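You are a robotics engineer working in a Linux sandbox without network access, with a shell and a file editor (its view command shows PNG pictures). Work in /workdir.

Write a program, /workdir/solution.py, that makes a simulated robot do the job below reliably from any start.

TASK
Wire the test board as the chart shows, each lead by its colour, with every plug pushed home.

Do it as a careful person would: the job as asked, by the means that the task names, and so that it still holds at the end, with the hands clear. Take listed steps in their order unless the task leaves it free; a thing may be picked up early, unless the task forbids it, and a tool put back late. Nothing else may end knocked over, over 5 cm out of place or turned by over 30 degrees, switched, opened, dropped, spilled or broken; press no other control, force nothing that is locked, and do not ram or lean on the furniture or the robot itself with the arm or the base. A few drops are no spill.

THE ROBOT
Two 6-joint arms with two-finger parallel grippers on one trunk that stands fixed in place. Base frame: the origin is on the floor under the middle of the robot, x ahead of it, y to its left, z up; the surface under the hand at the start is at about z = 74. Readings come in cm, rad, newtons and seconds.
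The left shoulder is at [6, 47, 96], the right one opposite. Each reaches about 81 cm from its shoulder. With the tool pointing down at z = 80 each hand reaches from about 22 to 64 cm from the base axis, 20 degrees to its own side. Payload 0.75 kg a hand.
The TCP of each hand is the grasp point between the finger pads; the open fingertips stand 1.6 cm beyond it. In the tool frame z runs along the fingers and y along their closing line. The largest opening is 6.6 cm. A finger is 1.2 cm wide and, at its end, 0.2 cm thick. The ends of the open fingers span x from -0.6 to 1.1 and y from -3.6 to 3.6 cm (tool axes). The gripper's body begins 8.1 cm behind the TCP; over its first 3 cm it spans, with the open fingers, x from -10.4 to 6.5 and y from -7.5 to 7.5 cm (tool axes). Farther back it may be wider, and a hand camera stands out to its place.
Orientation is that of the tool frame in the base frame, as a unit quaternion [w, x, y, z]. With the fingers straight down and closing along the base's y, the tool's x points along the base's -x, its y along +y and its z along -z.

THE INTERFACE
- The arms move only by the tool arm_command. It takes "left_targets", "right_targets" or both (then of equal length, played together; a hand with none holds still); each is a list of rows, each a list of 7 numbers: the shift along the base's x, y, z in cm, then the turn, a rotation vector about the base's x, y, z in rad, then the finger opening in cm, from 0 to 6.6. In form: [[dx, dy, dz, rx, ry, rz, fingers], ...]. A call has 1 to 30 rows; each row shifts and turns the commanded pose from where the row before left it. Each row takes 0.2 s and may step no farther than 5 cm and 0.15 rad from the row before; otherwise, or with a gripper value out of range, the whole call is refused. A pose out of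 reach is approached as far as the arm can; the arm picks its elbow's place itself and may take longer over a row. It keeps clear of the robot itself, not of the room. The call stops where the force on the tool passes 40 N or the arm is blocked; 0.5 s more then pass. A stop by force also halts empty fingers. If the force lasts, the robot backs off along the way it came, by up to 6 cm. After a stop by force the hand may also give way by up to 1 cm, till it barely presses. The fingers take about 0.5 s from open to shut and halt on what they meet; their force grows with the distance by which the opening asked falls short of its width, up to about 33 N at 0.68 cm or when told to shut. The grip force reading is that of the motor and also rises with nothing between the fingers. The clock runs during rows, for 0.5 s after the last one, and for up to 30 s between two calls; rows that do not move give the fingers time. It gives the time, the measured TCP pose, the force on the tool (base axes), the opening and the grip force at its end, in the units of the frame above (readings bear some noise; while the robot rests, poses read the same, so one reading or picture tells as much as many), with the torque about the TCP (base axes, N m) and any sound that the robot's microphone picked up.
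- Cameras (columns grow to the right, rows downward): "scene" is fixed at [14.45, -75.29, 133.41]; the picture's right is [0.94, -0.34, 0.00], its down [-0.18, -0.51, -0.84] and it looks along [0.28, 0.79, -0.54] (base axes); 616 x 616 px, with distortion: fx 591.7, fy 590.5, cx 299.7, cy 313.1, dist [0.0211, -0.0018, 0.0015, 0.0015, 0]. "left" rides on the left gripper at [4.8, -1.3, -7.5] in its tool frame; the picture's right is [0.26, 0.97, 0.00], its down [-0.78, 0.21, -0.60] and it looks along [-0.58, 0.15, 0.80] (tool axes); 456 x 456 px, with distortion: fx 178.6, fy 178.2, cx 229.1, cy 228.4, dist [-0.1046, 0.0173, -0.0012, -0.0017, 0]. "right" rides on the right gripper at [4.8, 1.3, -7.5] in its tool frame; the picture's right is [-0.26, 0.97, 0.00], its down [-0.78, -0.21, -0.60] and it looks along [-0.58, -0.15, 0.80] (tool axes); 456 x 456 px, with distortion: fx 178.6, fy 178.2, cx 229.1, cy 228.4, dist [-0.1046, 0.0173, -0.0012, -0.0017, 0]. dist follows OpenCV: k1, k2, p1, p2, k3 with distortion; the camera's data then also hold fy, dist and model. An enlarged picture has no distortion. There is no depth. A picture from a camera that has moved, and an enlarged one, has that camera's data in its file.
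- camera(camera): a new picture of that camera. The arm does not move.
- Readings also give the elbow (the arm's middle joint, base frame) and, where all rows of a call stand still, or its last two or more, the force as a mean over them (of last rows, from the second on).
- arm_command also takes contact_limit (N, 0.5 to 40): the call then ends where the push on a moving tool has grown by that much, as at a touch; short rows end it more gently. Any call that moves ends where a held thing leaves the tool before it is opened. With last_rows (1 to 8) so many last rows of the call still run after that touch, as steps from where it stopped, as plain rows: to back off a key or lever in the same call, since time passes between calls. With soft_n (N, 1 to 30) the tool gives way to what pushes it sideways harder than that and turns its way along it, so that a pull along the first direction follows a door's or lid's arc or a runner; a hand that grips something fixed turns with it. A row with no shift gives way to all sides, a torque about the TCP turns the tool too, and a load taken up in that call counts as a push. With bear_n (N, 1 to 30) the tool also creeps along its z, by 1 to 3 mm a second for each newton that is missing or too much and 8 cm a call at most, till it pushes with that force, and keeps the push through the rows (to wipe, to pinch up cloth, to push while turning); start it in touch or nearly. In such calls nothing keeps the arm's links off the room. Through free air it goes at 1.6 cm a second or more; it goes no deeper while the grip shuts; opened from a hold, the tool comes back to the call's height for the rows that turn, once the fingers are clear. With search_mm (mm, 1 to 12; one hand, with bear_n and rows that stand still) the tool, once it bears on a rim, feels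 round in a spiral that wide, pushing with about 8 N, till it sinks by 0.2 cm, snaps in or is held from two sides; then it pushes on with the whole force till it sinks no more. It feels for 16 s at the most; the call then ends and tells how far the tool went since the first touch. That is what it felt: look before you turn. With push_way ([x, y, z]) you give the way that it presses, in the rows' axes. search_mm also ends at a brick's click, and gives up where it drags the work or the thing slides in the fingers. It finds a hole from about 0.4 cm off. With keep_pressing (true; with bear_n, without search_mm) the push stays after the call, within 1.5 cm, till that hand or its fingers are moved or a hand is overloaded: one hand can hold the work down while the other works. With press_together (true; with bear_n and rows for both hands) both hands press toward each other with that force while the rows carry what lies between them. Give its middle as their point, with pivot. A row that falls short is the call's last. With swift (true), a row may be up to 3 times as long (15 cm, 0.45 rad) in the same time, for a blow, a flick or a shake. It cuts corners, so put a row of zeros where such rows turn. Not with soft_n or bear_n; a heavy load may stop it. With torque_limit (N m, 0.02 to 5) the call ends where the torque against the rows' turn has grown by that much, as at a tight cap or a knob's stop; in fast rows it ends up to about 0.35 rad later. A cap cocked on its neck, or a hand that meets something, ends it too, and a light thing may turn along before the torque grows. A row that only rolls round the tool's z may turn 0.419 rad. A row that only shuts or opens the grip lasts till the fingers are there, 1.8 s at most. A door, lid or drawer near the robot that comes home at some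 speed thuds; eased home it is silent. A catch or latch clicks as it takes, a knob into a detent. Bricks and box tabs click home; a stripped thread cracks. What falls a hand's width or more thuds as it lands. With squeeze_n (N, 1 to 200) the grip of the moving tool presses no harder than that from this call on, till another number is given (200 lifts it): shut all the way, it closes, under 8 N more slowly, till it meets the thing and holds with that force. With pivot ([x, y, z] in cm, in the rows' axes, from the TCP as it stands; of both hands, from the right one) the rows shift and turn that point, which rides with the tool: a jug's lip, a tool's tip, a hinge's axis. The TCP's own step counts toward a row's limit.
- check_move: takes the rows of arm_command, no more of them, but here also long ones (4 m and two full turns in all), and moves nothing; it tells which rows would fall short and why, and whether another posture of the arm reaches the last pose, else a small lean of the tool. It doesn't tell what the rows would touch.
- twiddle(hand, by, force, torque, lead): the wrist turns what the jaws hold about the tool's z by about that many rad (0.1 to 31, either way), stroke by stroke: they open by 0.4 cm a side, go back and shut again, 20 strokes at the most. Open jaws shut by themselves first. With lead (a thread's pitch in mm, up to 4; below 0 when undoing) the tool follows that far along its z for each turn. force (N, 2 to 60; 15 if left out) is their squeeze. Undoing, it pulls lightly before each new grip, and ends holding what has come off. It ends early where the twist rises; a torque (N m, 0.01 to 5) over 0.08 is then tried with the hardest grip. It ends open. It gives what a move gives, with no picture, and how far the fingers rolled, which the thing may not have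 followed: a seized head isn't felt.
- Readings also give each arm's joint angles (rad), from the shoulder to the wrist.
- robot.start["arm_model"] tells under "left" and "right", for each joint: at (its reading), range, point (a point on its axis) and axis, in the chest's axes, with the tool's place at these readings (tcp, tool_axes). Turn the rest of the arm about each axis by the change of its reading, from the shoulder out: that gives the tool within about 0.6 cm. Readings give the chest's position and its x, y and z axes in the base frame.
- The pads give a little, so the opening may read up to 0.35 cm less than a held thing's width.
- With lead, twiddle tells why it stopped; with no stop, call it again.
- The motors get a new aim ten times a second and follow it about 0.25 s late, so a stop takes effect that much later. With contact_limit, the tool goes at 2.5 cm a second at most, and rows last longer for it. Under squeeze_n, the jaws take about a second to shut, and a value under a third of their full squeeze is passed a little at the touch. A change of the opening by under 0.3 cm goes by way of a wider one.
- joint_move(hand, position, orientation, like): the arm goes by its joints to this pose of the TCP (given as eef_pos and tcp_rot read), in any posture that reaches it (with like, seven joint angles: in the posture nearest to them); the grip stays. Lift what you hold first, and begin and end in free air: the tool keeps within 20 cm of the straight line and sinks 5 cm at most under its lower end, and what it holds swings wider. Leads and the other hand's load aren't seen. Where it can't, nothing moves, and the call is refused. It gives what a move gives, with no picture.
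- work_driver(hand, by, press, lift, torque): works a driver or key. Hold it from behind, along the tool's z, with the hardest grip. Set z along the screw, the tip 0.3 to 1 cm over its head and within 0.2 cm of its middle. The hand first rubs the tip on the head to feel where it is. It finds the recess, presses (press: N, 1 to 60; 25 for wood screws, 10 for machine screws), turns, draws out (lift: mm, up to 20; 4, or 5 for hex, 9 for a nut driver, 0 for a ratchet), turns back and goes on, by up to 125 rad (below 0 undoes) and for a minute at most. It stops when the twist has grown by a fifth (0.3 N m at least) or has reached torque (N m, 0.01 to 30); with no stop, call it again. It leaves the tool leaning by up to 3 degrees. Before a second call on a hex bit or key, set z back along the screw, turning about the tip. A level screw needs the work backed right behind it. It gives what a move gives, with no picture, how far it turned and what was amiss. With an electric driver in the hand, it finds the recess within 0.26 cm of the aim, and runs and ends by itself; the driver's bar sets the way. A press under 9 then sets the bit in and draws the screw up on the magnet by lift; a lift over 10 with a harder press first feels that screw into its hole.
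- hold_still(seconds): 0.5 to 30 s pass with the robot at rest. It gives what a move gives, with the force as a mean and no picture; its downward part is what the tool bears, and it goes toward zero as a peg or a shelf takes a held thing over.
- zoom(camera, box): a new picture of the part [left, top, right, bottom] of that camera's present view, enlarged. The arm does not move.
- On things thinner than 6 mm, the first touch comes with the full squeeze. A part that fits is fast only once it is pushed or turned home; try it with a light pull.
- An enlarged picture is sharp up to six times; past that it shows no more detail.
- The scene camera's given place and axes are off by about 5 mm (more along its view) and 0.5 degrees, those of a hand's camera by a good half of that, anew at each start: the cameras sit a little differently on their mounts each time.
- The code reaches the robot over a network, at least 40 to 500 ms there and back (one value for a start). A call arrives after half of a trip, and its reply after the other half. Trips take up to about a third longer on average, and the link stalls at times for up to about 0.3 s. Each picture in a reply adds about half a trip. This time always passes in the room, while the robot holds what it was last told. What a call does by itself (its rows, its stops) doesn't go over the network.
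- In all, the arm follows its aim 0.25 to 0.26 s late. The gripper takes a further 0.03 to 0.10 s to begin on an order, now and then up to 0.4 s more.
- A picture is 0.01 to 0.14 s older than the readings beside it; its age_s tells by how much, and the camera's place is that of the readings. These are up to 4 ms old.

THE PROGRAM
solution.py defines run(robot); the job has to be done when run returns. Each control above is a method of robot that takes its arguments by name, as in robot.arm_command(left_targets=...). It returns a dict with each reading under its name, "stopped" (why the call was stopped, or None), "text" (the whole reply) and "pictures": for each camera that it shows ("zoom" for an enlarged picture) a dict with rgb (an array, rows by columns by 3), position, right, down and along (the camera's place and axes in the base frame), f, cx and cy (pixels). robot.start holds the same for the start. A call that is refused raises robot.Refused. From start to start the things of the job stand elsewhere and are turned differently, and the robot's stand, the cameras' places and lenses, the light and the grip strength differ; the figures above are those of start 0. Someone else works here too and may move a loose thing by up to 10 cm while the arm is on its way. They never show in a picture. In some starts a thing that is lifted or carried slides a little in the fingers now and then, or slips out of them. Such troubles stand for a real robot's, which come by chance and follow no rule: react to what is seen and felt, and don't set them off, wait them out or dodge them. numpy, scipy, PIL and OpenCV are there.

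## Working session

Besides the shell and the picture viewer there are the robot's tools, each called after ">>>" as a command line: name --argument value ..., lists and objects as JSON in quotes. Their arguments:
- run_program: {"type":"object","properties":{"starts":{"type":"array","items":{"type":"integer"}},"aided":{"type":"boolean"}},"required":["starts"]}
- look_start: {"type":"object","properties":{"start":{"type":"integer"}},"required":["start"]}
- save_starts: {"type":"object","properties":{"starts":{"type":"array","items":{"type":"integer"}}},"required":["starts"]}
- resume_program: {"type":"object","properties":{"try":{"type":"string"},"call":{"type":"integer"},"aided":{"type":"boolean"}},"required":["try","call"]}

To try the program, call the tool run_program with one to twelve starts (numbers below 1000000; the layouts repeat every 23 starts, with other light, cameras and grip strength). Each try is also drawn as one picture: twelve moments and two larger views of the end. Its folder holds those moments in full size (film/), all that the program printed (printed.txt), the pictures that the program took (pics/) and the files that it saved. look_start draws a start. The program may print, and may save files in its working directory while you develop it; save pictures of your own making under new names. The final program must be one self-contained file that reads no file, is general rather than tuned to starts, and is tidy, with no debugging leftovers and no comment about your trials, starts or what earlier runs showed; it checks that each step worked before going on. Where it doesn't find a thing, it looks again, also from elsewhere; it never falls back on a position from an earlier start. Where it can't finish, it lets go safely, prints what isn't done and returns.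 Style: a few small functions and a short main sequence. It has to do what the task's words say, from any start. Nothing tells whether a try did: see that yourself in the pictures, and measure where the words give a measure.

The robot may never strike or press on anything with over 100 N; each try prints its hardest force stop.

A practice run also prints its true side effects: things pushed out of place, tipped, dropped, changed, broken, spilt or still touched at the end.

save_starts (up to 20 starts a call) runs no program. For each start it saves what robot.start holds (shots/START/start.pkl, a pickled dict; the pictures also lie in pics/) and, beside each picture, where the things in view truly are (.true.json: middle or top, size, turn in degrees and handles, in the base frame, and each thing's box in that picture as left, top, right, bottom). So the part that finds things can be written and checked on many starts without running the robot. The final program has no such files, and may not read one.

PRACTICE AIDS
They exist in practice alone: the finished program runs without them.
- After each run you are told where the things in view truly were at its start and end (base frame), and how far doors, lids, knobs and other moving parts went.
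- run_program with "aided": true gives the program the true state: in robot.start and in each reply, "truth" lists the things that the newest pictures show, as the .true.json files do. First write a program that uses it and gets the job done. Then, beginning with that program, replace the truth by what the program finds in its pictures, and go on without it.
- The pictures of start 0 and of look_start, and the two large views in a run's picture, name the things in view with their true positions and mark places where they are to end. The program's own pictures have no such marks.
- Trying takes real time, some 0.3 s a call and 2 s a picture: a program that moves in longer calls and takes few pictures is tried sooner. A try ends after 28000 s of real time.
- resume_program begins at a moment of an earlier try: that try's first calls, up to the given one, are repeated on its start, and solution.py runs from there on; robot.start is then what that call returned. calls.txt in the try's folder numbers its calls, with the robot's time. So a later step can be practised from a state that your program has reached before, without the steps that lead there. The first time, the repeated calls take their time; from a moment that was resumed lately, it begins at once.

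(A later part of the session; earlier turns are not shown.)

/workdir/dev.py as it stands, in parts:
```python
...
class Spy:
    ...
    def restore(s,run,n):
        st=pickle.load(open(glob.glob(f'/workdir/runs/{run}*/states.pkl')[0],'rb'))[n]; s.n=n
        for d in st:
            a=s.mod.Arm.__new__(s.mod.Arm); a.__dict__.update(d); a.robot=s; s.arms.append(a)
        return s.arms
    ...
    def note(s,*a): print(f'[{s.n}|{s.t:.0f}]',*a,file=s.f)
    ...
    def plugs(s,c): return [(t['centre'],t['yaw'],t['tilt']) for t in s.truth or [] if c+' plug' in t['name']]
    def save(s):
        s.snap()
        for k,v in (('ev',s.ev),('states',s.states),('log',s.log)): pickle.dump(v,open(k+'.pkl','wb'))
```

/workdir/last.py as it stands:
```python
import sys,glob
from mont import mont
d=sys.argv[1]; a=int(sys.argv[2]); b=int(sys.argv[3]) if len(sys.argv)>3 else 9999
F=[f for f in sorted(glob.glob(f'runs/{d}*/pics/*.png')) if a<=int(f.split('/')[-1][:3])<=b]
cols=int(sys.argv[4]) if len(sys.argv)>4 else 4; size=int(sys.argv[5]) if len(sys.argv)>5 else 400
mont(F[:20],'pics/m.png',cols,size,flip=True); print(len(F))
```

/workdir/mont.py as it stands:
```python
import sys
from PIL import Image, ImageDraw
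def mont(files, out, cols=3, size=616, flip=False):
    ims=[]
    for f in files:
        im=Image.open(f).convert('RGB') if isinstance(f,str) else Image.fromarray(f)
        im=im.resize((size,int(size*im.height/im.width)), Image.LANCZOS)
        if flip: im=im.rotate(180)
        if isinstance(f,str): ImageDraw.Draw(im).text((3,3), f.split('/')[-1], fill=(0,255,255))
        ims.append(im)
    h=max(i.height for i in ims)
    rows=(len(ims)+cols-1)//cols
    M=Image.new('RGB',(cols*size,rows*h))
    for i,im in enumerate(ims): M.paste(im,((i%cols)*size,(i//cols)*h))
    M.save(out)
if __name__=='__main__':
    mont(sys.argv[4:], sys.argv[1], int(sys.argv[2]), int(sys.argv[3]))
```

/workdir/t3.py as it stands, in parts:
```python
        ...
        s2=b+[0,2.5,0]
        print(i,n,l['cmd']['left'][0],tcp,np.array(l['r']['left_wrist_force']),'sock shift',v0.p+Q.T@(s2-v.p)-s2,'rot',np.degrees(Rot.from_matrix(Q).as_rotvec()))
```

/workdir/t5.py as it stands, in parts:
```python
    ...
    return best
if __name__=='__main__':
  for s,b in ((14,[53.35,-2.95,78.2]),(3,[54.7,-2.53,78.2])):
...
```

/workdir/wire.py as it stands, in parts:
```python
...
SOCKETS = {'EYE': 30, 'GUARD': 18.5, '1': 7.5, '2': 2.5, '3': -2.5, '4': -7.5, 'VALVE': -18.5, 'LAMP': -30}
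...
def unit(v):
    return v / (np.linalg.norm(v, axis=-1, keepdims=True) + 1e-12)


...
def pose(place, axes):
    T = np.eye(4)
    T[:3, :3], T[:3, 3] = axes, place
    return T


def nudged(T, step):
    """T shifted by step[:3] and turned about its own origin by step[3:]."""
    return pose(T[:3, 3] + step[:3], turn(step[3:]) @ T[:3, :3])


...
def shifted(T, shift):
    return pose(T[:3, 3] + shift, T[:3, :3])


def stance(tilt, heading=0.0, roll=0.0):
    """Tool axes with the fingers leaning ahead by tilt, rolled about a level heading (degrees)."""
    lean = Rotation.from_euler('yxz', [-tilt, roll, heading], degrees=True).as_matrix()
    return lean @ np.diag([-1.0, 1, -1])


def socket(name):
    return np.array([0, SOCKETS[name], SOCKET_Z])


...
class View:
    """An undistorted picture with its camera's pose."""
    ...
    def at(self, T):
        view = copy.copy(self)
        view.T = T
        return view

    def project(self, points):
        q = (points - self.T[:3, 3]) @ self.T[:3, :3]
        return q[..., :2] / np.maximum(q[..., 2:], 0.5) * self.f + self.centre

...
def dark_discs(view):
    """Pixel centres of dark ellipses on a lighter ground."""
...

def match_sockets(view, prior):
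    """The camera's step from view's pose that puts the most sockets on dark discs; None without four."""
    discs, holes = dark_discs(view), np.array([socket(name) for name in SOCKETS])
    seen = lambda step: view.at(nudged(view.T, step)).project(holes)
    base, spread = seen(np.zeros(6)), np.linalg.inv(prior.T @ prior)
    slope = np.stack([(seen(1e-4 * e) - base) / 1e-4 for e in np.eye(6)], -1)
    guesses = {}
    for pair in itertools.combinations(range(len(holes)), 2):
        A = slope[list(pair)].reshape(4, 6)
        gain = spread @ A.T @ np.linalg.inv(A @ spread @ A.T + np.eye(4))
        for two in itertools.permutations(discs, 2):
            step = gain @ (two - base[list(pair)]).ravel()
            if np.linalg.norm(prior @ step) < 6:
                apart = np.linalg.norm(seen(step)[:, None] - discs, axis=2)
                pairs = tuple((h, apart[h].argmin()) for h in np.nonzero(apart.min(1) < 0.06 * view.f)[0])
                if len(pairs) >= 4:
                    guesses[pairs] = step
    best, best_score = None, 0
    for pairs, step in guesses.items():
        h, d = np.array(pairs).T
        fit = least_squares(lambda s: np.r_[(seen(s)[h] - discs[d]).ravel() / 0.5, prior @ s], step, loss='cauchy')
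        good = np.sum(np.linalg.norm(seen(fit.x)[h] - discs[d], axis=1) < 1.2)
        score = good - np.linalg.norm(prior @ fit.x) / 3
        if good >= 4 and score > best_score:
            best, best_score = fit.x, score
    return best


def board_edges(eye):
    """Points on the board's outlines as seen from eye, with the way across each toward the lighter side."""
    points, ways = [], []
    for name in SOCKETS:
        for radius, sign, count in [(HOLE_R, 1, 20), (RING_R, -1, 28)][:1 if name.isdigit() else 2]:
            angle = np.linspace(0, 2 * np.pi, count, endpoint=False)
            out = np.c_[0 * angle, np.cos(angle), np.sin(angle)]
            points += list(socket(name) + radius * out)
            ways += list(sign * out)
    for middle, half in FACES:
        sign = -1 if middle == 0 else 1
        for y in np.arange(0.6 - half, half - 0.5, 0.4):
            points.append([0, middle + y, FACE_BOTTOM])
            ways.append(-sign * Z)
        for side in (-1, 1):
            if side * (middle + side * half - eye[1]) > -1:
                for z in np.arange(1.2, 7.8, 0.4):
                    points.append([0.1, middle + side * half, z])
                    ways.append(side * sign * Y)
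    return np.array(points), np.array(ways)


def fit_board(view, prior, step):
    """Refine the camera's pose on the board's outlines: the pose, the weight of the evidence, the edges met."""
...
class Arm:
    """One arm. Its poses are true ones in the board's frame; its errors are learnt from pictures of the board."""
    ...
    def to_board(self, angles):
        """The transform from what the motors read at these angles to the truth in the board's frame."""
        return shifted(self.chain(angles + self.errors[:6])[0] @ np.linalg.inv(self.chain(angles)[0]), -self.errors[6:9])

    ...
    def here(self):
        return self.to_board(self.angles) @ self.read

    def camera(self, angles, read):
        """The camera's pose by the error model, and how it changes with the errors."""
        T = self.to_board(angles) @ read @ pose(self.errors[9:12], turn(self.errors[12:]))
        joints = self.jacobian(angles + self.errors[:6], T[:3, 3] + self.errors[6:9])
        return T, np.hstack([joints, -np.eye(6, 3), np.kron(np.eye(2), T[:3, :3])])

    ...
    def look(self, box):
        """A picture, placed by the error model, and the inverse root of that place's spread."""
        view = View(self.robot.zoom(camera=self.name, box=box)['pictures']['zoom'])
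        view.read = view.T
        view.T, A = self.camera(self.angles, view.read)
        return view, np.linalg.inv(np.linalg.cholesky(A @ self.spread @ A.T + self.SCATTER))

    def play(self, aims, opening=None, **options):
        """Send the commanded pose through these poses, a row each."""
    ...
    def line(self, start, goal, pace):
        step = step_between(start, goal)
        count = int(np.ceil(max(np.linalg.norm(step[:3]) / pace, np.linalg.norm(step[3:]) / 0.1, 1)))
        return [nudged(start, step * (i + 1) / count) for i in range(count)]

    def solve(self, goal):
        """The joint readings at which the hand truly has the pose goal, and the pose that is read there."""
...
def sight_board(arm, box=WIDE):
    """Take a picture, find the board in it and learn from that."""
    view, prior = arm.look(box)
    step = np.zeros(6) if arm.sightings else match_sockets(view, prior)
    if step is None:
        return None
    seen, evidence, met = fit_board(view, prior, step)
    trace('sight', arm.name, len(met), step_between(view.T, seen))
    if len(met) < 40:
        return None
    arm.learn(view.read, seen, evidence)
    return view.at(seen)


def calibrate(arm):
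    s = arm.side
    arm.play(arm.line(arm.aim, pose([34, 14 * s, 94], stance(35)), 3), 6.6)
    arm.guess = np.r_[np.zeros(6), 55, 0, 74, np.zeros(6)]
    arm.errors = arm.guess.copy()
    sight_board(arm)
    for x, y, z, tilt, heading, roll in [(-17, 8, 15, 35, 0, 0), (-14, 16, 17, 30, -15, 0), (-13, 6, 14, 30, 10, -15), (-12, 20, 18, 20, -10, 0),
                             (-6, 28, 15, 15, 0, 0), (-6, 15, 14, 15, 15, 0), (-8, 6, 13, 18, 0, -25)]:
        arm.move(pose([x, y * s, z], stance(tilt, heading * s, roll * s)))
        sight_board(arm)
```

View /workdir/pics/m.png

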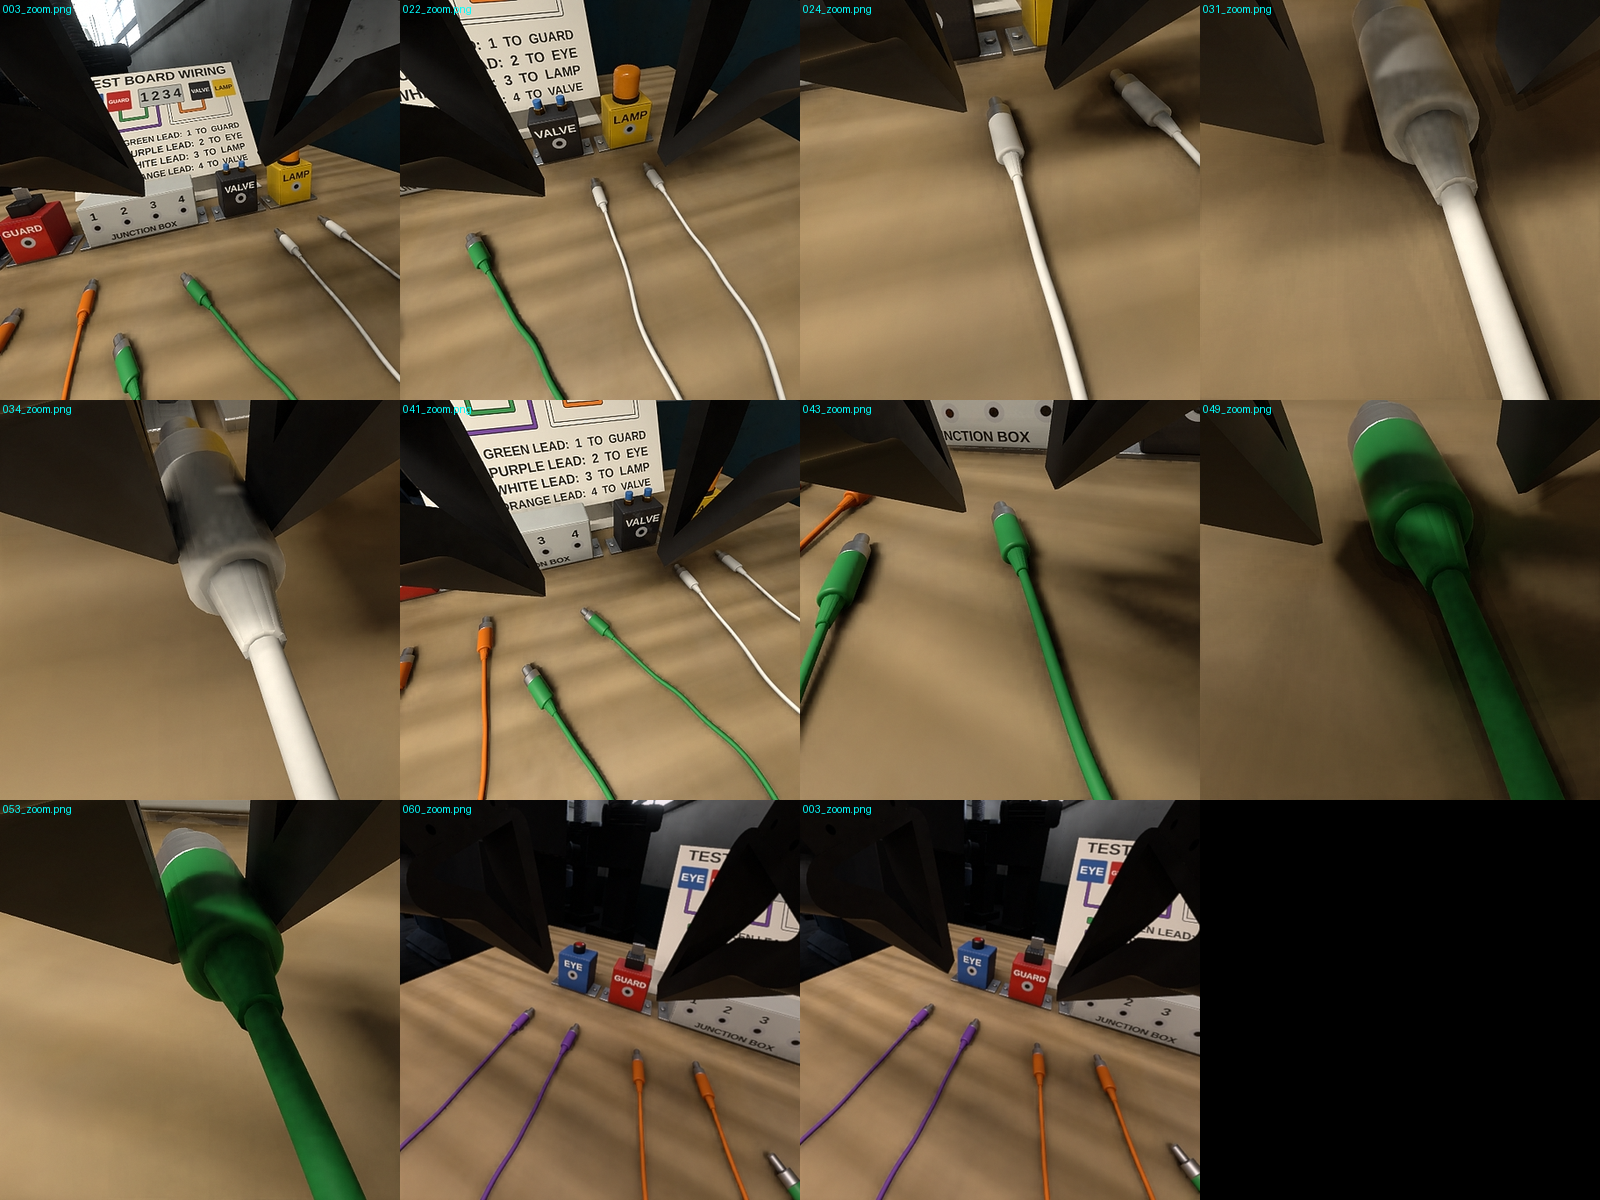

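```bash
cd /workdir; cat > t11.py <<'E'
import pickle, json, numpy as np, wire, time
from wire import *
from PIL import Image
np.set_printoptions(precision=2, suppress=True, linewidth=200)
def load(f):
    d=json.load(open(f.replace('.png','.json'))); d['rgb']=np.array(Image.open(f).convert('RGB')); return d
if __name__=='__main__':
  for f in ('runs/009_start3/pics/060_zoom.png','runs/008_start3/pics/003_zoom.png'):
    v=View(load(f)); d=dark_discs(v); print(len(d),d.round(1).tolist())
    im=cv2.resize(v.rgb,None,fx=2,fy=2)
    for c in d: cv2.circle(im,tuple((2*c+.5).astype(int).tolist()),12,(0,255,0),1)
    Image.fromarray(im[::-1,::-1]).save('pics/m.png'); break
E
python3 t11.py
```

```text
9 [[4.5, 178.8], [48.2, 191.9], [88.3, 204.1], [124.8, 215.1], [196.1, 236.8], [186.5, 274.1], [6.0, 404.6], [420.4, 421.8], [380.2, 439.4]]
```

```bash
cd /workdir; cat > t12.py <<'E'
from t11 import *
import sys
st=pickle.load(open('runs/009_start3/states.pkl','rb'))[49]
A=Arm.__new__(Arm); A.__dict__.update(st[0])
v=View(load('runs/009_start3/pics/060_zoom.png')); v.read=v.T
v.T,J=A.camera(A.angles,v.read); prior=np.linalg.inv(np.linalg.cholesky(J@A.spread@J.T+A.SCATTER))
view=v
discs, holes = dark_discs(view), np.array([socket(name) for name in SOCKETS])
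seen = lambda step: view.at(nudged(view.T, step)).project(holes)
base, spread = seen(np.zeros(6)), np.linalg.inv(prior.T @ prior)
slope = np.stack([(seen(1e-4 * e) - base) / 1e-4 for e in np.eye(6)], -1)
guesses = {}
for pair in itertools.combinations(range(len(holes)), 2):
    A = slope[list(pair)].reshape(4, 6)
    gain = spread @ A.T @ np.linalg.inv(A @ spread @ A.T + np.eye(4))
    for two in itertools.permutations(discs, 2):
        step = gain @ (two - base[list(pair)]).ravel()
        if np.linalg.norm(prior @ step) < 6:
            apart = np.linalg.norm(seen(step)[:, None] - discs, axis=2)
            pairs = tuple((h, apart[h].argmin()) for h in np.nonzero(apart.min(1) < 0.06 * view.f)[0])
            if len(pairs) >= 4: guesses[pairs] = step
for pairs, step in guesses.items():
    h, d = np.array(pairs).T
    fit = least_squares(lambda s: np.r_[(seen(s)[h] - discs[d]).ravel() / 0.5, prior @ s], step, loss='cauchy')
    e=np.linalg.norm(seen(fit.x)[h] - discs[d], axis=1)
    print(h,d,e,np.linalg.norm(prior @ fit.x).round(2),fit.x,len(fit_board(view,prior,fit.x)[2]))
E
python3 t12.py
```

```text
[1 3 5 6] [4 3 2 1] [0.11 2.54 0.18 0.06] 5.09 [-1.99 19.91  0.78 -0.22  0.03 -0.24] 131
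[0 1 3 4] [4 3 1 0] [ 4.04 13.16  3.89 13.13] 2.21 [-5.31 20.04  1.83 -0.05 -0.02  0.01] 100
[1 3 4 6] [4 3 2 0] [ 0.02 10.97  0.13  0.04] 2.61 [-2.23 12.79  0.5  -0.12  0.02 -0.09] 153
[1 2 4 5] [4 3 2 1] [ 5.95 16.65  4.14 12.12] 1.35 [-5.83  9.25  2.07 -0.05 -0.03 -0.01] 112
[2 4 5 6] [4 3 2 0] [0.1  0.18 0.08 0.04] 3.31 [ 7.07 -1.23 -3.27 -0.1   0.08 -0.06] 117
[3 5 6 7] [3 2 1 0] [0.04 0.22 0.27 0.07] 3.47 [-19.87  19.19   5.28  -0.1   -0.09  -0.08] 98
[2 5 6 7] [4 3 2 1] [5.45 8.49 0.29 5.88] 2.53 [-8.51  5.96  3.29 -0.11 -0.04 -0.16] 76
```

View /workdir/pics/m.png

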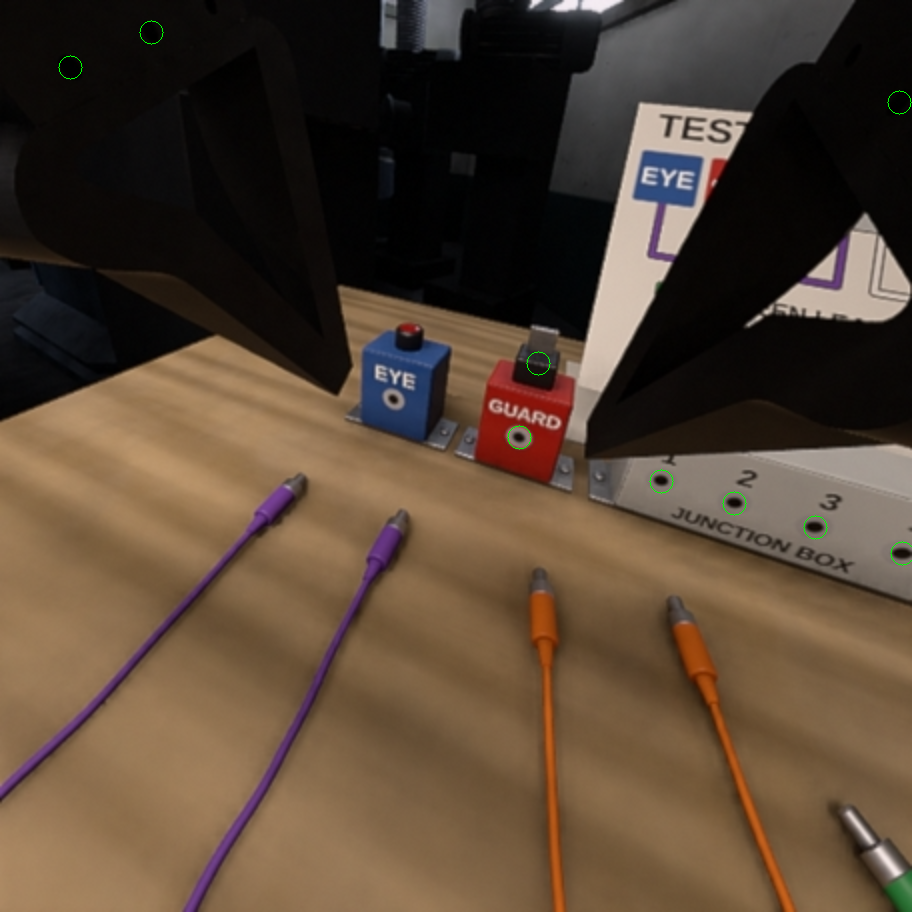

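```bash
cd /workdir; python3 - <<'E'
s=open('wire.py').read()
a=s.index("def match_sockets("); b=s.index("def board_edges(")
s=s[:a]+'''def socket_rows(discs):
    """All ways to read four or more discs as the row of sockets in perspective: pairs of socket and disc."""
    ys, rows = np.array(list(SOCKETS.values())), set()
    for a, b in itertools.permutations(discs, 2):
        way = unit(b - a)
        along, online = (discs - a) @ way, np.abs((discs - a) @ [way[1], -way[0]]) < 2
        length = (b - a) @ way
        between = along[online & (along > 5) & (along < length - 5)]
        for t, three in itertools.product(between, itertools.combinations(ys, 3)):
            p, q, r = np.linalg.solve([[y, 1, -y * u] for y, u in zip(three, (0, t, length))], [0, t, length])
            apart = np.where(online, np.abs(((p * ys + q) / (r * ys + 1))[:, None] - along), np.inf)
            rows.add(tuple((h, apart[h].argmin()) for h in np.nonzero(apart.min(1) < 2.5)[0]))
    return [np.array(row).T for row in rows if len(row) >= 4]


def match_sockets(view, prior):
    """Likely steps from view's pose to the camera's true one, as told by the sockets' dark holes."""
    discs, holes = dark_discs(view), np.array([socket(name) for name in SOCKETS])
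    guesses = []
    for h, d in socket_rows(discs):
        fit = least_squares(lambda s: np.r_[(view.at(nudged(view.T, s)).project(holes[h]) - discs[d]).ravel(), prior @ s], np.zeros(6))
        guesses.append((fit.cost - 4 * len(h), fit.x))
    return [step for cost, step in sorted(guesses, key=lambda g: g[0])[:3] if cost < 0]


'''+s[b:]
s=s.replace('''    step = np.zeros(6) if arm.sightings else match_sockets(view, prior)
    if step is None:
        return None
    seen, evidence, met = fit_board(view, prior, step)
''','''    steps = [np.zeros(6)] if arm.sightings else match_sockets(view, prior)
    if not steps:
        return None
    seen, evidence, met = max((fit_board(view, prior, step) for step in steps), key=lambda fit: len(fit[2]))
''').replace("pose([34, 14 * s, 94], stance(35))","pose([37, 11 * s, 96], stance(37))")
open('wire.py','w').write(s)
E
cat > t12.py <<'E'
from t11 import *
for run,n,k,f in(('009',49,0,'060'),('009',2,1,'003')):
    st=pickle.load(open(f'runs/{run}_start3/states.pkl','rb'))[n]
    A=Arm.__new__(Arm); A.__dict__.update(st[k])
    v=View(load(f'runs/{run}_start3/pics/{f}_zoom.png')); v.read=v.T
    v.T,J=A.camera(A.angles,v.read); prior=np.linalg.inv(np.linalg.cholesky(J@A.spread@J.T+A.SCATTER))
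    t=time.time(); S=match_sockets(v,prior); print(time.time()-t)
    for s in S: print(s,np.linalg.norm(prior@s),len(fit_board(v,prior,s)[2]))
E
python3 t12.py
```

```text
1.2136149406433105
[ 1.91  4.55 -0.96 -0.    0.04  0.09] 1.1945033516081447 252
[ 6.46 -1.71 -2.59 -0.09  0.09 -0.04] 2.7883988318812998 124
[-17.5   19.5    4.38  -0.12  -0.08  -0.1 ] 3.3081528479131457 114
8.707436561584473
[ 2.92  3.69 -0.01 -0.03 -0.02  0.05] 0.8978618418981777 323
[ 2.91  3.63  0.   -0.03 -0.02  0.05] 0.8983891109694355 323
[ 2.9   3.71  0.   -0.03 -0.02  0.05] 0.8957713551882567 323
```

```bash
cd /workdir; python3 - <<'E'
s=open('wire.py').read()
s=s.replace('''def socket_rows(discs):
    """All ways to read four or more discs as the row of sockets in perspective: pairs of socket and disc."""''','''def socket_rows(discs, expected):
    """All ways to read four or more discs as the row of sockets, running about as expected: sockets and their discs."""''')
s=s.replace('''        way = unit(b - a)
        along, online''','''        way = unit(b - a)
        if way @ expected < 0.96:
            continue
        along, online''')
s=s.replace("for h, d in socket_rows(discs):","for h, d in socket_rows(discs, unit(view.project(holes[4]) - view.project(holes[3]))):")
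open('wire.py','w').write(s)
E
python3 t12.py
```

```text
0.5282025337219238
[ 1.91  4.55 -0.96 -0.    0.04  0.09] 1.1945033516081447 252
[ 6.46 -1.71 -2.59 -0.09  0.09 -0.04] 2.7883988318812998 124
[-17.5   19.5    4.38  -0.12  -0.08  -0.1 ] 3.3081528479131457 114
2.6724491119384766
[ 2.92  3.69 -0.01 -0.03 -0.02  0.05] 0.8978618418981777 323
[ 2.91  3.63  0.   -0.03 -0.02  0.05] 0.8983891109694355 323
[ 2.9   3.71  0.   -0.03 -0.02  0.05] 0.8957713551882567 323
```

>>> run_program --starts '[3]' --aided true

```text
start 3: the program ran to its end; ended at 117 s after 100 calls; force stops 0; side effects: purple lead b is still touched; picture: runs/010_start3/film.png
truly, at the start (base frame, cm): green lead middle [29.5, -14.2, 74.3]; green plug middle [37.5, -3.6, 74.7], turned -56.0 degrees; green plug middle [42.3, -10.8, 74.7], turned -56.0 degrees; purple lead middle [30.6, 26.0, 74.3]; purple plug middle [43.0, 30.6, 74.7], turned -89.0 degrees; purple plug middle [43.2, 22.0, 74.7], turned -89.0 degrees; white lead middle [33.3, -30.6, 74.3]; white plug middle [45.5, -25.5, 74.7], turned -86.0 degrees; white plug middle [46.1, -34.1, 74.7], turned -86.0 degrees; orange lead middle [31.3, 4.9, 74.3]; orange plug middle [42.8, 11.5, 74.7], turned -79.0 degrees; orange plug middle [44.3, 3.0, 74.7], turned -79.0 degrees; wiring chart middle [71.3, -9.2, 90.3], turned -88.0 degrees
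truly, at the end (base frame, cm): green lead middle [29.4, -14.2, 74.3]; green plug middle [37.5, -3.6, 74.7], turned -56.0 degrees; green plug middle [42.0, -11.0, 74.7], turned -55.0 degrees; purple lead middle [34.9, 19.9, 75.2]; purple plug middle [43.3, 30.7, 74.7], turned -69.0 degrees; purple plug middle [49.7, 15.4, 78.1], turned -90.0 degrees; white lead middle [33.1, -30.8, 74.3]; white plug middle [45.1, -25.7, 74.7], turned -86.0 degrees; white plug middle [46.1, -34.1, 74.7], turned -86.0 degrees; orange lead middle [31.3, 5.1, 74.3]; orange plug middle [42.7, 11.5, 74.7], turned -81.0 degrees; orange plug middle [44.3, 3.0, 74.7], turned -79.0 degrees; wiring chart middle [71.3, -9.2, 90.3], turned -88.0 degrees
```

```bash
cd /workdir; cut -c1-170 runs/010_start3/notes.txt | tail -32;  python3 last.py 010 84 140 4 400
```

```text
[44|55] [([37.5, -3.6, 74.7], -56.0, 90), ([41.6, -11.4, 78.2], -55.0, 88)]
[50|64] sight left 257 [ 2.54  4.43  0.3  -0.04  5.06  5.27]
[52|67] sight left 262 [ 0.1  -0.1   0.16  0.04  0.44  0.12]
[54|69] sight left 223 [ 0.26  0.08  0.03 -0.1   0.26 -0.13]
[56|71] sight left 191 [-0.04  0.    0.    0.11  0.2   0.1 ]
[58|73] sight left 157 [ 0.08  0.04 -0.14  0.14 -0.22 -0.13]
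[60|75] sight left 166 [-0.09  0.18 -0.22  0.18  0.01 -0.08]
[62|77] sight left 142 [ 0.13  0.06  0.02  0.09  0.31 -0.05]
[64|79] sight left 244 [ 0.06  0.13 -0.13 -0.19 -0.14  0.03]
[64|79] [-1.32  0.01 -0.68  5.56  3.61 -0.2 ] [52.36 -3.74 73.93  0.02  0.15  0.02  0.    0.    0.  ]
[66|80] [array([-9.62,  6.12,  0.17,  1.75]), array([-11.25,  14.5 ,   0.17,   1.74])] [([42.8, 11.5, 74.7], -79.0, 90), ([44.3, 3.0, 74.7], -79.0, 90)]
[66|80] ease 24.836528134824167 29.621219643983256
[68|83] [array([-10.62,  14.62,   0.17,   1.67])]
[69|86] creep left [-0.32  0.43 -0.4   0.97  0.01 -0.12] [60, 38, 97, -49, 40, 100] [-1, 22, -24, -1, 2, 4]
[70|87] creep left [-0.08 -0.04 -0.    0.09 -0.28  0.04] [59, 40, 95, -49, 39, 100] [-5, 21, -25, 8, 0, -7]
[71|88] creep left [-0.01  0.03  0.01  0.04 -0.25 -0.26] [58, 41, 95, -50, 38, 100] [-6, 23, -31, 19, 4, -14]
[72|89] creep left [-0.06 -0.04  0.14 -0.03  0.23 -0.27] [58, 42, 94, -50, 37, 99] [-5, 27, -33, 11, 5, -2]
[74|92] gap 1.34 [ 0.17 -0.03  0.14 -0.01 -0.    0.  ]
[76|93] [([42.6, 11.8, 78.4], -81.0, 90), ([44.3, 3.0, 74.7], -79.0, 90)]
[81|99] [array([-10.75,  33.62,   0.09,   1.76]), array([-10.5 ,  25.  ,   0.  ,   1.75])] [([43.0, 30.6, 74.7], -89.0, 90), ([43.2, 22.0, 74.7], -89.0, 90)]
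[81|99] ease 3.955468688111693 9.000058090961208
[83|101] [array([-9.88, 25.25,  0.09,  1.7 ])]
[84|104] creep left [-0.59  0.16 -0.39  0.47  0.57 -1.06] [49, 27, 120, -64, 24, 103] [1, 27, -23, -12, 14, 20]
[85|105] creep left [-0.02  0.02 -0.08  0.36 -0.17  0.  ] [48, 29, 118, -66, 24, 105] [-3, 24, -23, -1, 8, 8]
[86|106] creep left [ 0.08  0.1  -0.01  0.12 -0.26  0.09] [47, 31, 117, -68, 23, 107] [-1, 23, -25, 15, 7, -7]
[87|107] creep left [-0.04 -0.04  0.25  0.09 -0.    0.09] [47, 32, 116, -68, 22, 106] [-3, 29, -25, 2, 1, 5]
[89|110] gap 1.33 [ 0.25  0.09  0.25  0.   -0.01  0.01]
[91|111] [([43.0, 30.6, 74.7], -89.0, 90), ([42.7, 22.1, 78.7], -86.0, 89)]
[93|114] creep left [-0.11 -0.14 -0.05  0.25  0.21 -0.28] [49, 35, 98, -49, 30, 81] [2, 22, -30, 3, 17, 1]
[95|115] creep left [-0.02 -0.11 -0.12  0.18  0.19 -0.  ] [48, 36, 96, -47, 30, 79] [0, 17, -23, -4, 12, 8]
[97|116] creep left [ 0.11 -0.02  0.11  0.01 -0.35 -0.05] [47, 37, 95, -47, 30, 78] [0, 17, -23, 5, 13, 1]
[99|117] creep left [-0.12  0.03 -0.13 -0.17  0.23 -0.27] [46, 37, 94, -46, 30, 76] [2, 19, -30, 0, 22, 7]
10
```

View /workdir/pics/m.png

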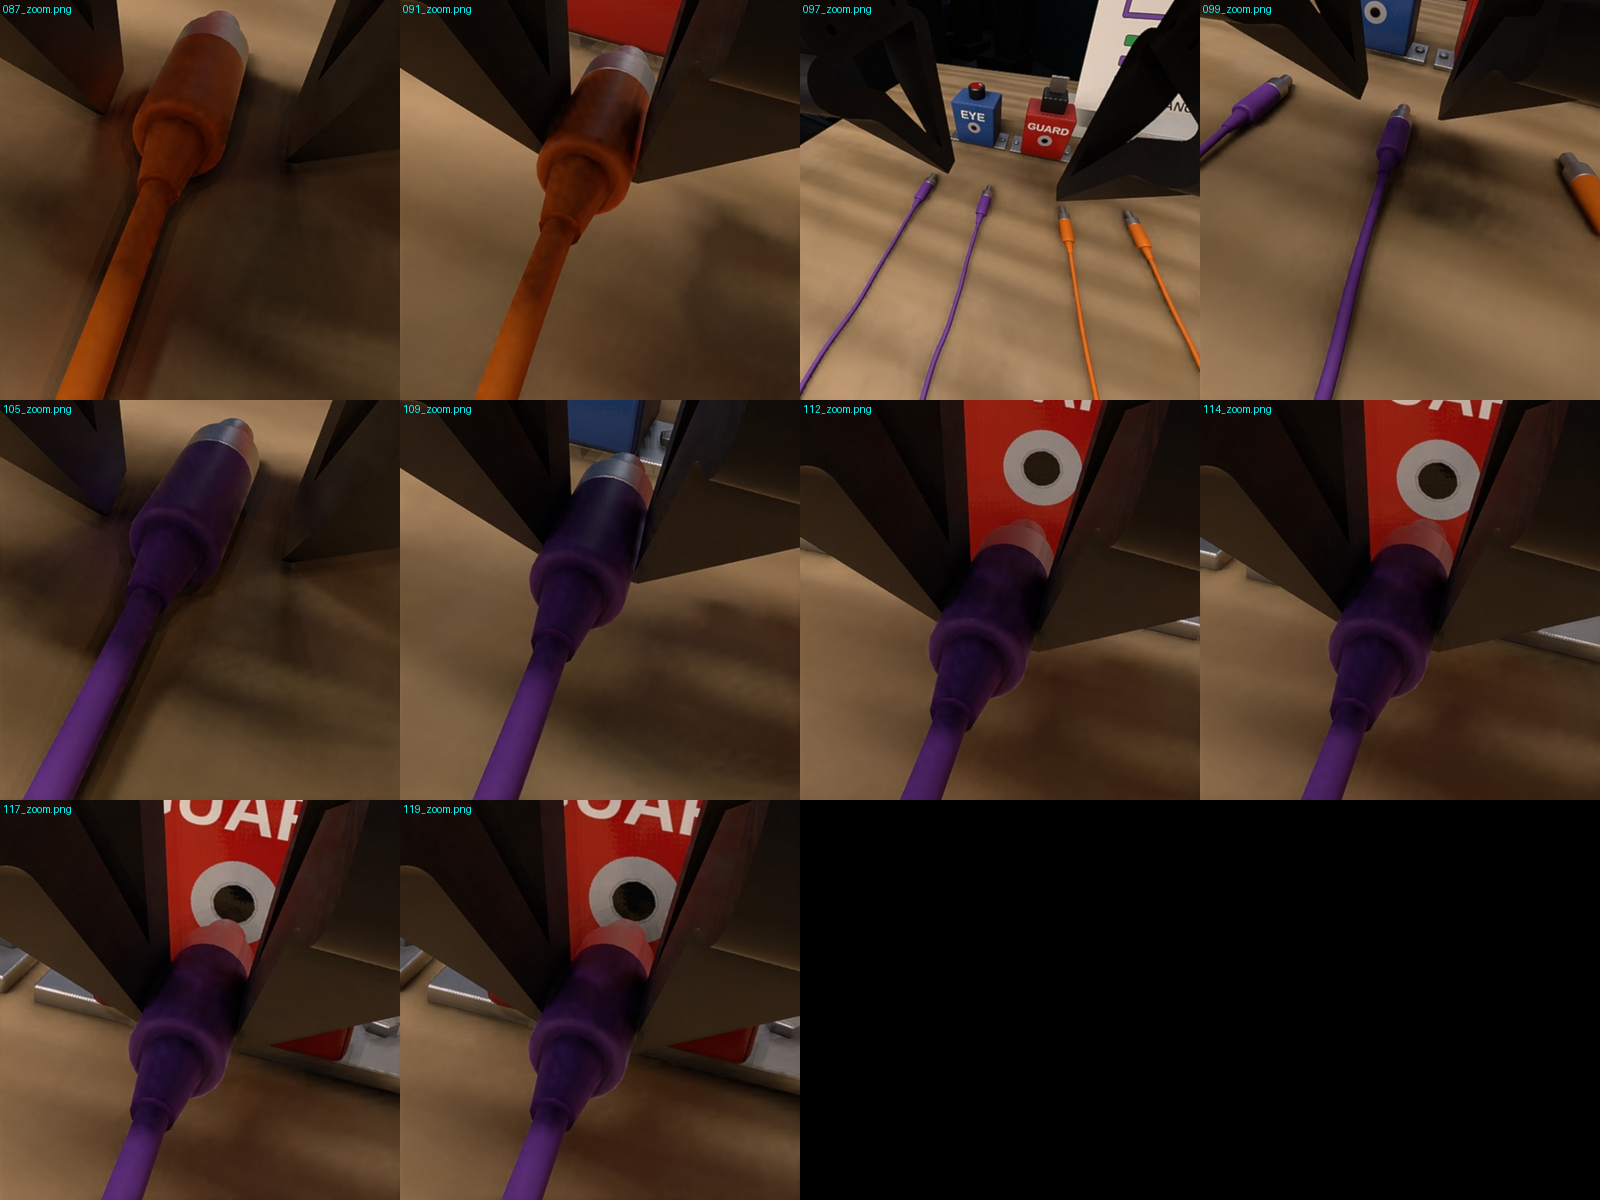

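```bash
cd /workdir; cat > solution.py <<'E'
import sys; sys.path.insert(0,'/workdir')
import wire, dev
from wire import *
def run(robot):
    robot=dev.Spy(robot,wire)
    try: main(robot)
    finally: robot.save()
def main(robot):
    L,R=robot.restore('010',100); held=L.held
    tip=lambda: (L.here@held)[:3]@[2.95,0,0,1]-socket('GUARD')
    way=L.to_board(L.angles)[:3,:3].T@X
    def rep(): robot.note('tip',tip(),'F',L.reply['left_wrist_force'],L.reply['left_moment'],L.gap,robot.plugs('purple')[-1:])
    for i in range(12):
        L.play(L.line(L.aim,shifted(L.aim,0.4*way),0.2)); 
        if i%2: L.look([168,140,288,260])
        rep()
    for i in range(8):
        L.play(L.line(L.aim,shifted(L.aim,-0.8*way),0.4)); 
        if i%2: L.look([168,140,288,260])
        rep()
E
```

```text
(no output)
```

>>> resume_program --try "010_start3" --call 100 --aided true

```text
start 3: the program ran to its end; ended at 140 s after 30 calls; force stops 1, the hardest at 40 N; side effects: purple lead b is still touched; picture: runs/011_start3/film.png
truly, at the start (base frame, cm): green lead middle [29.5, -14.2, 74.3]; green plug middle [37.5, -3.6, 74.7], turned -56.0 degrees; green plug middle [42.3, -10.8, 74.7], turned -56.0 degrees; purple lead middle [30.6, 26.0, 74.3]; purple plug middle [43.0, 30.6, 74.7], turned -89.0 degrees; purple plug middle [43.2, 22.0, 74.7], turned -89.0 degrees; white lead middle [33.3, -30.6, 74.3]; white plug middle [45.5, -25.5, 74.7], turned -86.0 degrees; white plug middle [46.1, -34.1, 74.7], turned -86.0 degrees; orange lead middle [31.3, 4.9, 74.3]; orange plug middle [42.8, 11.5, 74.7], turned -79.0 degrees; orange plug middle [44.3, 3.0, 74.7], turned -79.0 degrees; wiring chart middle [71.3, -9.2, 90.3], turned -88.0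 degrees
truly, at the end (base frame, cm): green lead middle [29.4, -14.2, 74.3]; green plug middle [37.5, -3.6, 74.7], turned -56.0 degrees; green plug middle [42.0, -11.0, 74.7], turned -55.0 degrees; purple lead middle [32.2, 20.2, 74.3]; purple plug middle [43.4, 30.7, 74.7], turned -60.0 degrees; purple plug middle [44.6, 15.2, 75.5], turned -89.0 degrees; white lead middle [33.1, -30.8, 74.3]; white plug middle [45.1, -25.7, 74.7], turned -86.0 degrees; white plug middle [46.1, -34.1, 74.7], turned -86.0 degrees; orange lead middle [31.3, 5.1, 74.3]; orange plug middle [42.7, 11.5, 74.7], turned -81.0 degrees; orange plug middle [44.3, 3.0, 74.7], turned -79.0 degrees; wiring chart middle [71.3, -9.2, 90.3], turned -88.0 degrees
```

```bash
cd /workdir; cut -c1-260 runs/011_start3/notes.txt;  python3 last.py 011 0 940 5 320
```

```text
[101|118] tip [-0.17 -0.11 -0.11] F [-6.6, 6.6, 3.2] [-0.13, -0.04, -0.12] 1.36 [([50.2, 15.3, 78.2], -90.0, 90)]
[103|120] tip [ 0.13 -0.21 -0.08] F [-5.5, 5.9, 1.6] [-0.13, -0.07, -0.15] 1.36 [([50.5, 15.2, 78.2], -90.0, 90)]
[104|121] tip [ 0.46 -0.25 -0.1 ] F [-7.5, 6.2, 2.7] [-0.15, -0.07, -0.14] 1.36 [([50.8, 15.2, 78.2], -90.0, 90)]
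[106|122] tip [ 0.46 -0.37 -0.3 ] F [-13.9, 9.6, 4.0] [-0.03, -0.07, -0.05] 1.36 [([50.8, 15.0, 78.0], -90.0, 90)]
[107|123] tip [ 0.45 -0.53 -0.52] F [-17.9, 10.1, 4.1] [0.0, -0.05, -0.02] 1.36 [([50.8, 14.9, 77.8], -90.0, 89)]
[109|124] tip [ 0.49 -0.71 -0.73] F [-23.5, 12.5, 7.2] [0.02, -0.02, 0.05] 1.36 [([50.8, 14.7, 77.6], -90.0, 89)]
[110|126] tip [ 0.48 -0.87 -0.94] F [-27.4, 13.1, 7.4] [0.04, 0.13, 0.1] 1.36 [([50.8, 14.5, 77.4], -90.0, 90)]
[112|127] tip [ 0.54 -1.08 -1.28] F [-29.8, 13.5, 7.0] [0.12, 0.11, 0.09] 1.36 [([50.8, 14.3, 77.2], -90.0, 92)]
[113|128] tip [ 0.65 -1.3  -1.55] F [-32.2, 14.0, 5.5] [0.09, 0.17, 0.12] 1.37 [([50.8, 14.1, 76.9], -90.0, 94)]
[115|129] tip [ 0.71 -1.41 -1.72] F [-33.9, 15.2, 6.9] [0.19, 0.15, 0.1] 1.37 [([50.8, 14.0, 76.7], -90.0, 96)]
[116|130] tip [ 1.06 -1.53 -1.88] F [-35.2, 14.9, 4.9] [0.19, 0.21, 0.11] 1.36 [([50.8, 13.9, 76.6], -90.0, 99)]
[117|132]   call 117 left {} F [1.3, -1.6, -1.0] gap 1.36 stopped in row 3 (left hand): the force on the tool passed its limit at 40 N (the readings are from after the stop); the commanded pose is now the measured one []
[118|132] tip [ 1.12 -1.77 -2.  ] F [1.3, -1.6, -1.0] [-0.11, 0.04, 0.06] 1.36 [([50.8, 13.7, 76.4], -90.0, 100)]
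[119|133] tip [ 0.4  -1.2  -2.81] F [7.3, -6.2, -4.3] [0.12, 0.1, 0.14] 1.36 [([50.0, 14.2, 75.7], -90.0, 100)]
[121|134] tip [-0.53 -1.   -3.25] F [6.8, -8.5, -5.0] [0.16, 0.06, 0.18] 1.36 [([49.1, 14.4, 75.2], -89.0, 100)]
[122|135] tip [-1.31 -0.83 -3.19] F [6.9, -7.0, -5.2] [0.17, 0.09, 0.12] 1.36 [([48.3, 14.6, 75.3], -89.0, 100)]
[124|136] tip [-2.04 -0.68 -3.16] F [7.8, -7.6, -5.2] [0.15, 0.09, 0.16] 1.36 [([47.6, 14.7, 75.3], -89.0, 100)]
[125|137] tip [-2.77 -0.47 -3.14] F [6.8, -6.7, -4.3] [0.2, 0.08, 0.14] 1.36 [([46.9, 14.9, 75.3], -89.0, 100)]
[127|138] tip [-3.54 -0.46 -3.03] F [6.2, -6.3, -5.8] [0.13, 0.11, 0.16] 1.36 [([46.1, 14.9, 75.4], -89.0, 100)]
[128|139] tip [-4.27 -0.33 -3.03] F [7.3, -7.6, -5.1] [0.19, 0.03, 0.08] 1.36 [([45.4, 15.0, 75.4], -89.0, 100)]
[130|140] tip [-5.03 -0.18 -2.97] F [6.2, -8.2, -5.3] [0.14, 0.05, 0.13] 1.36 [([44.6, 15.2, 75.5], -89.0, 100)]
11
```

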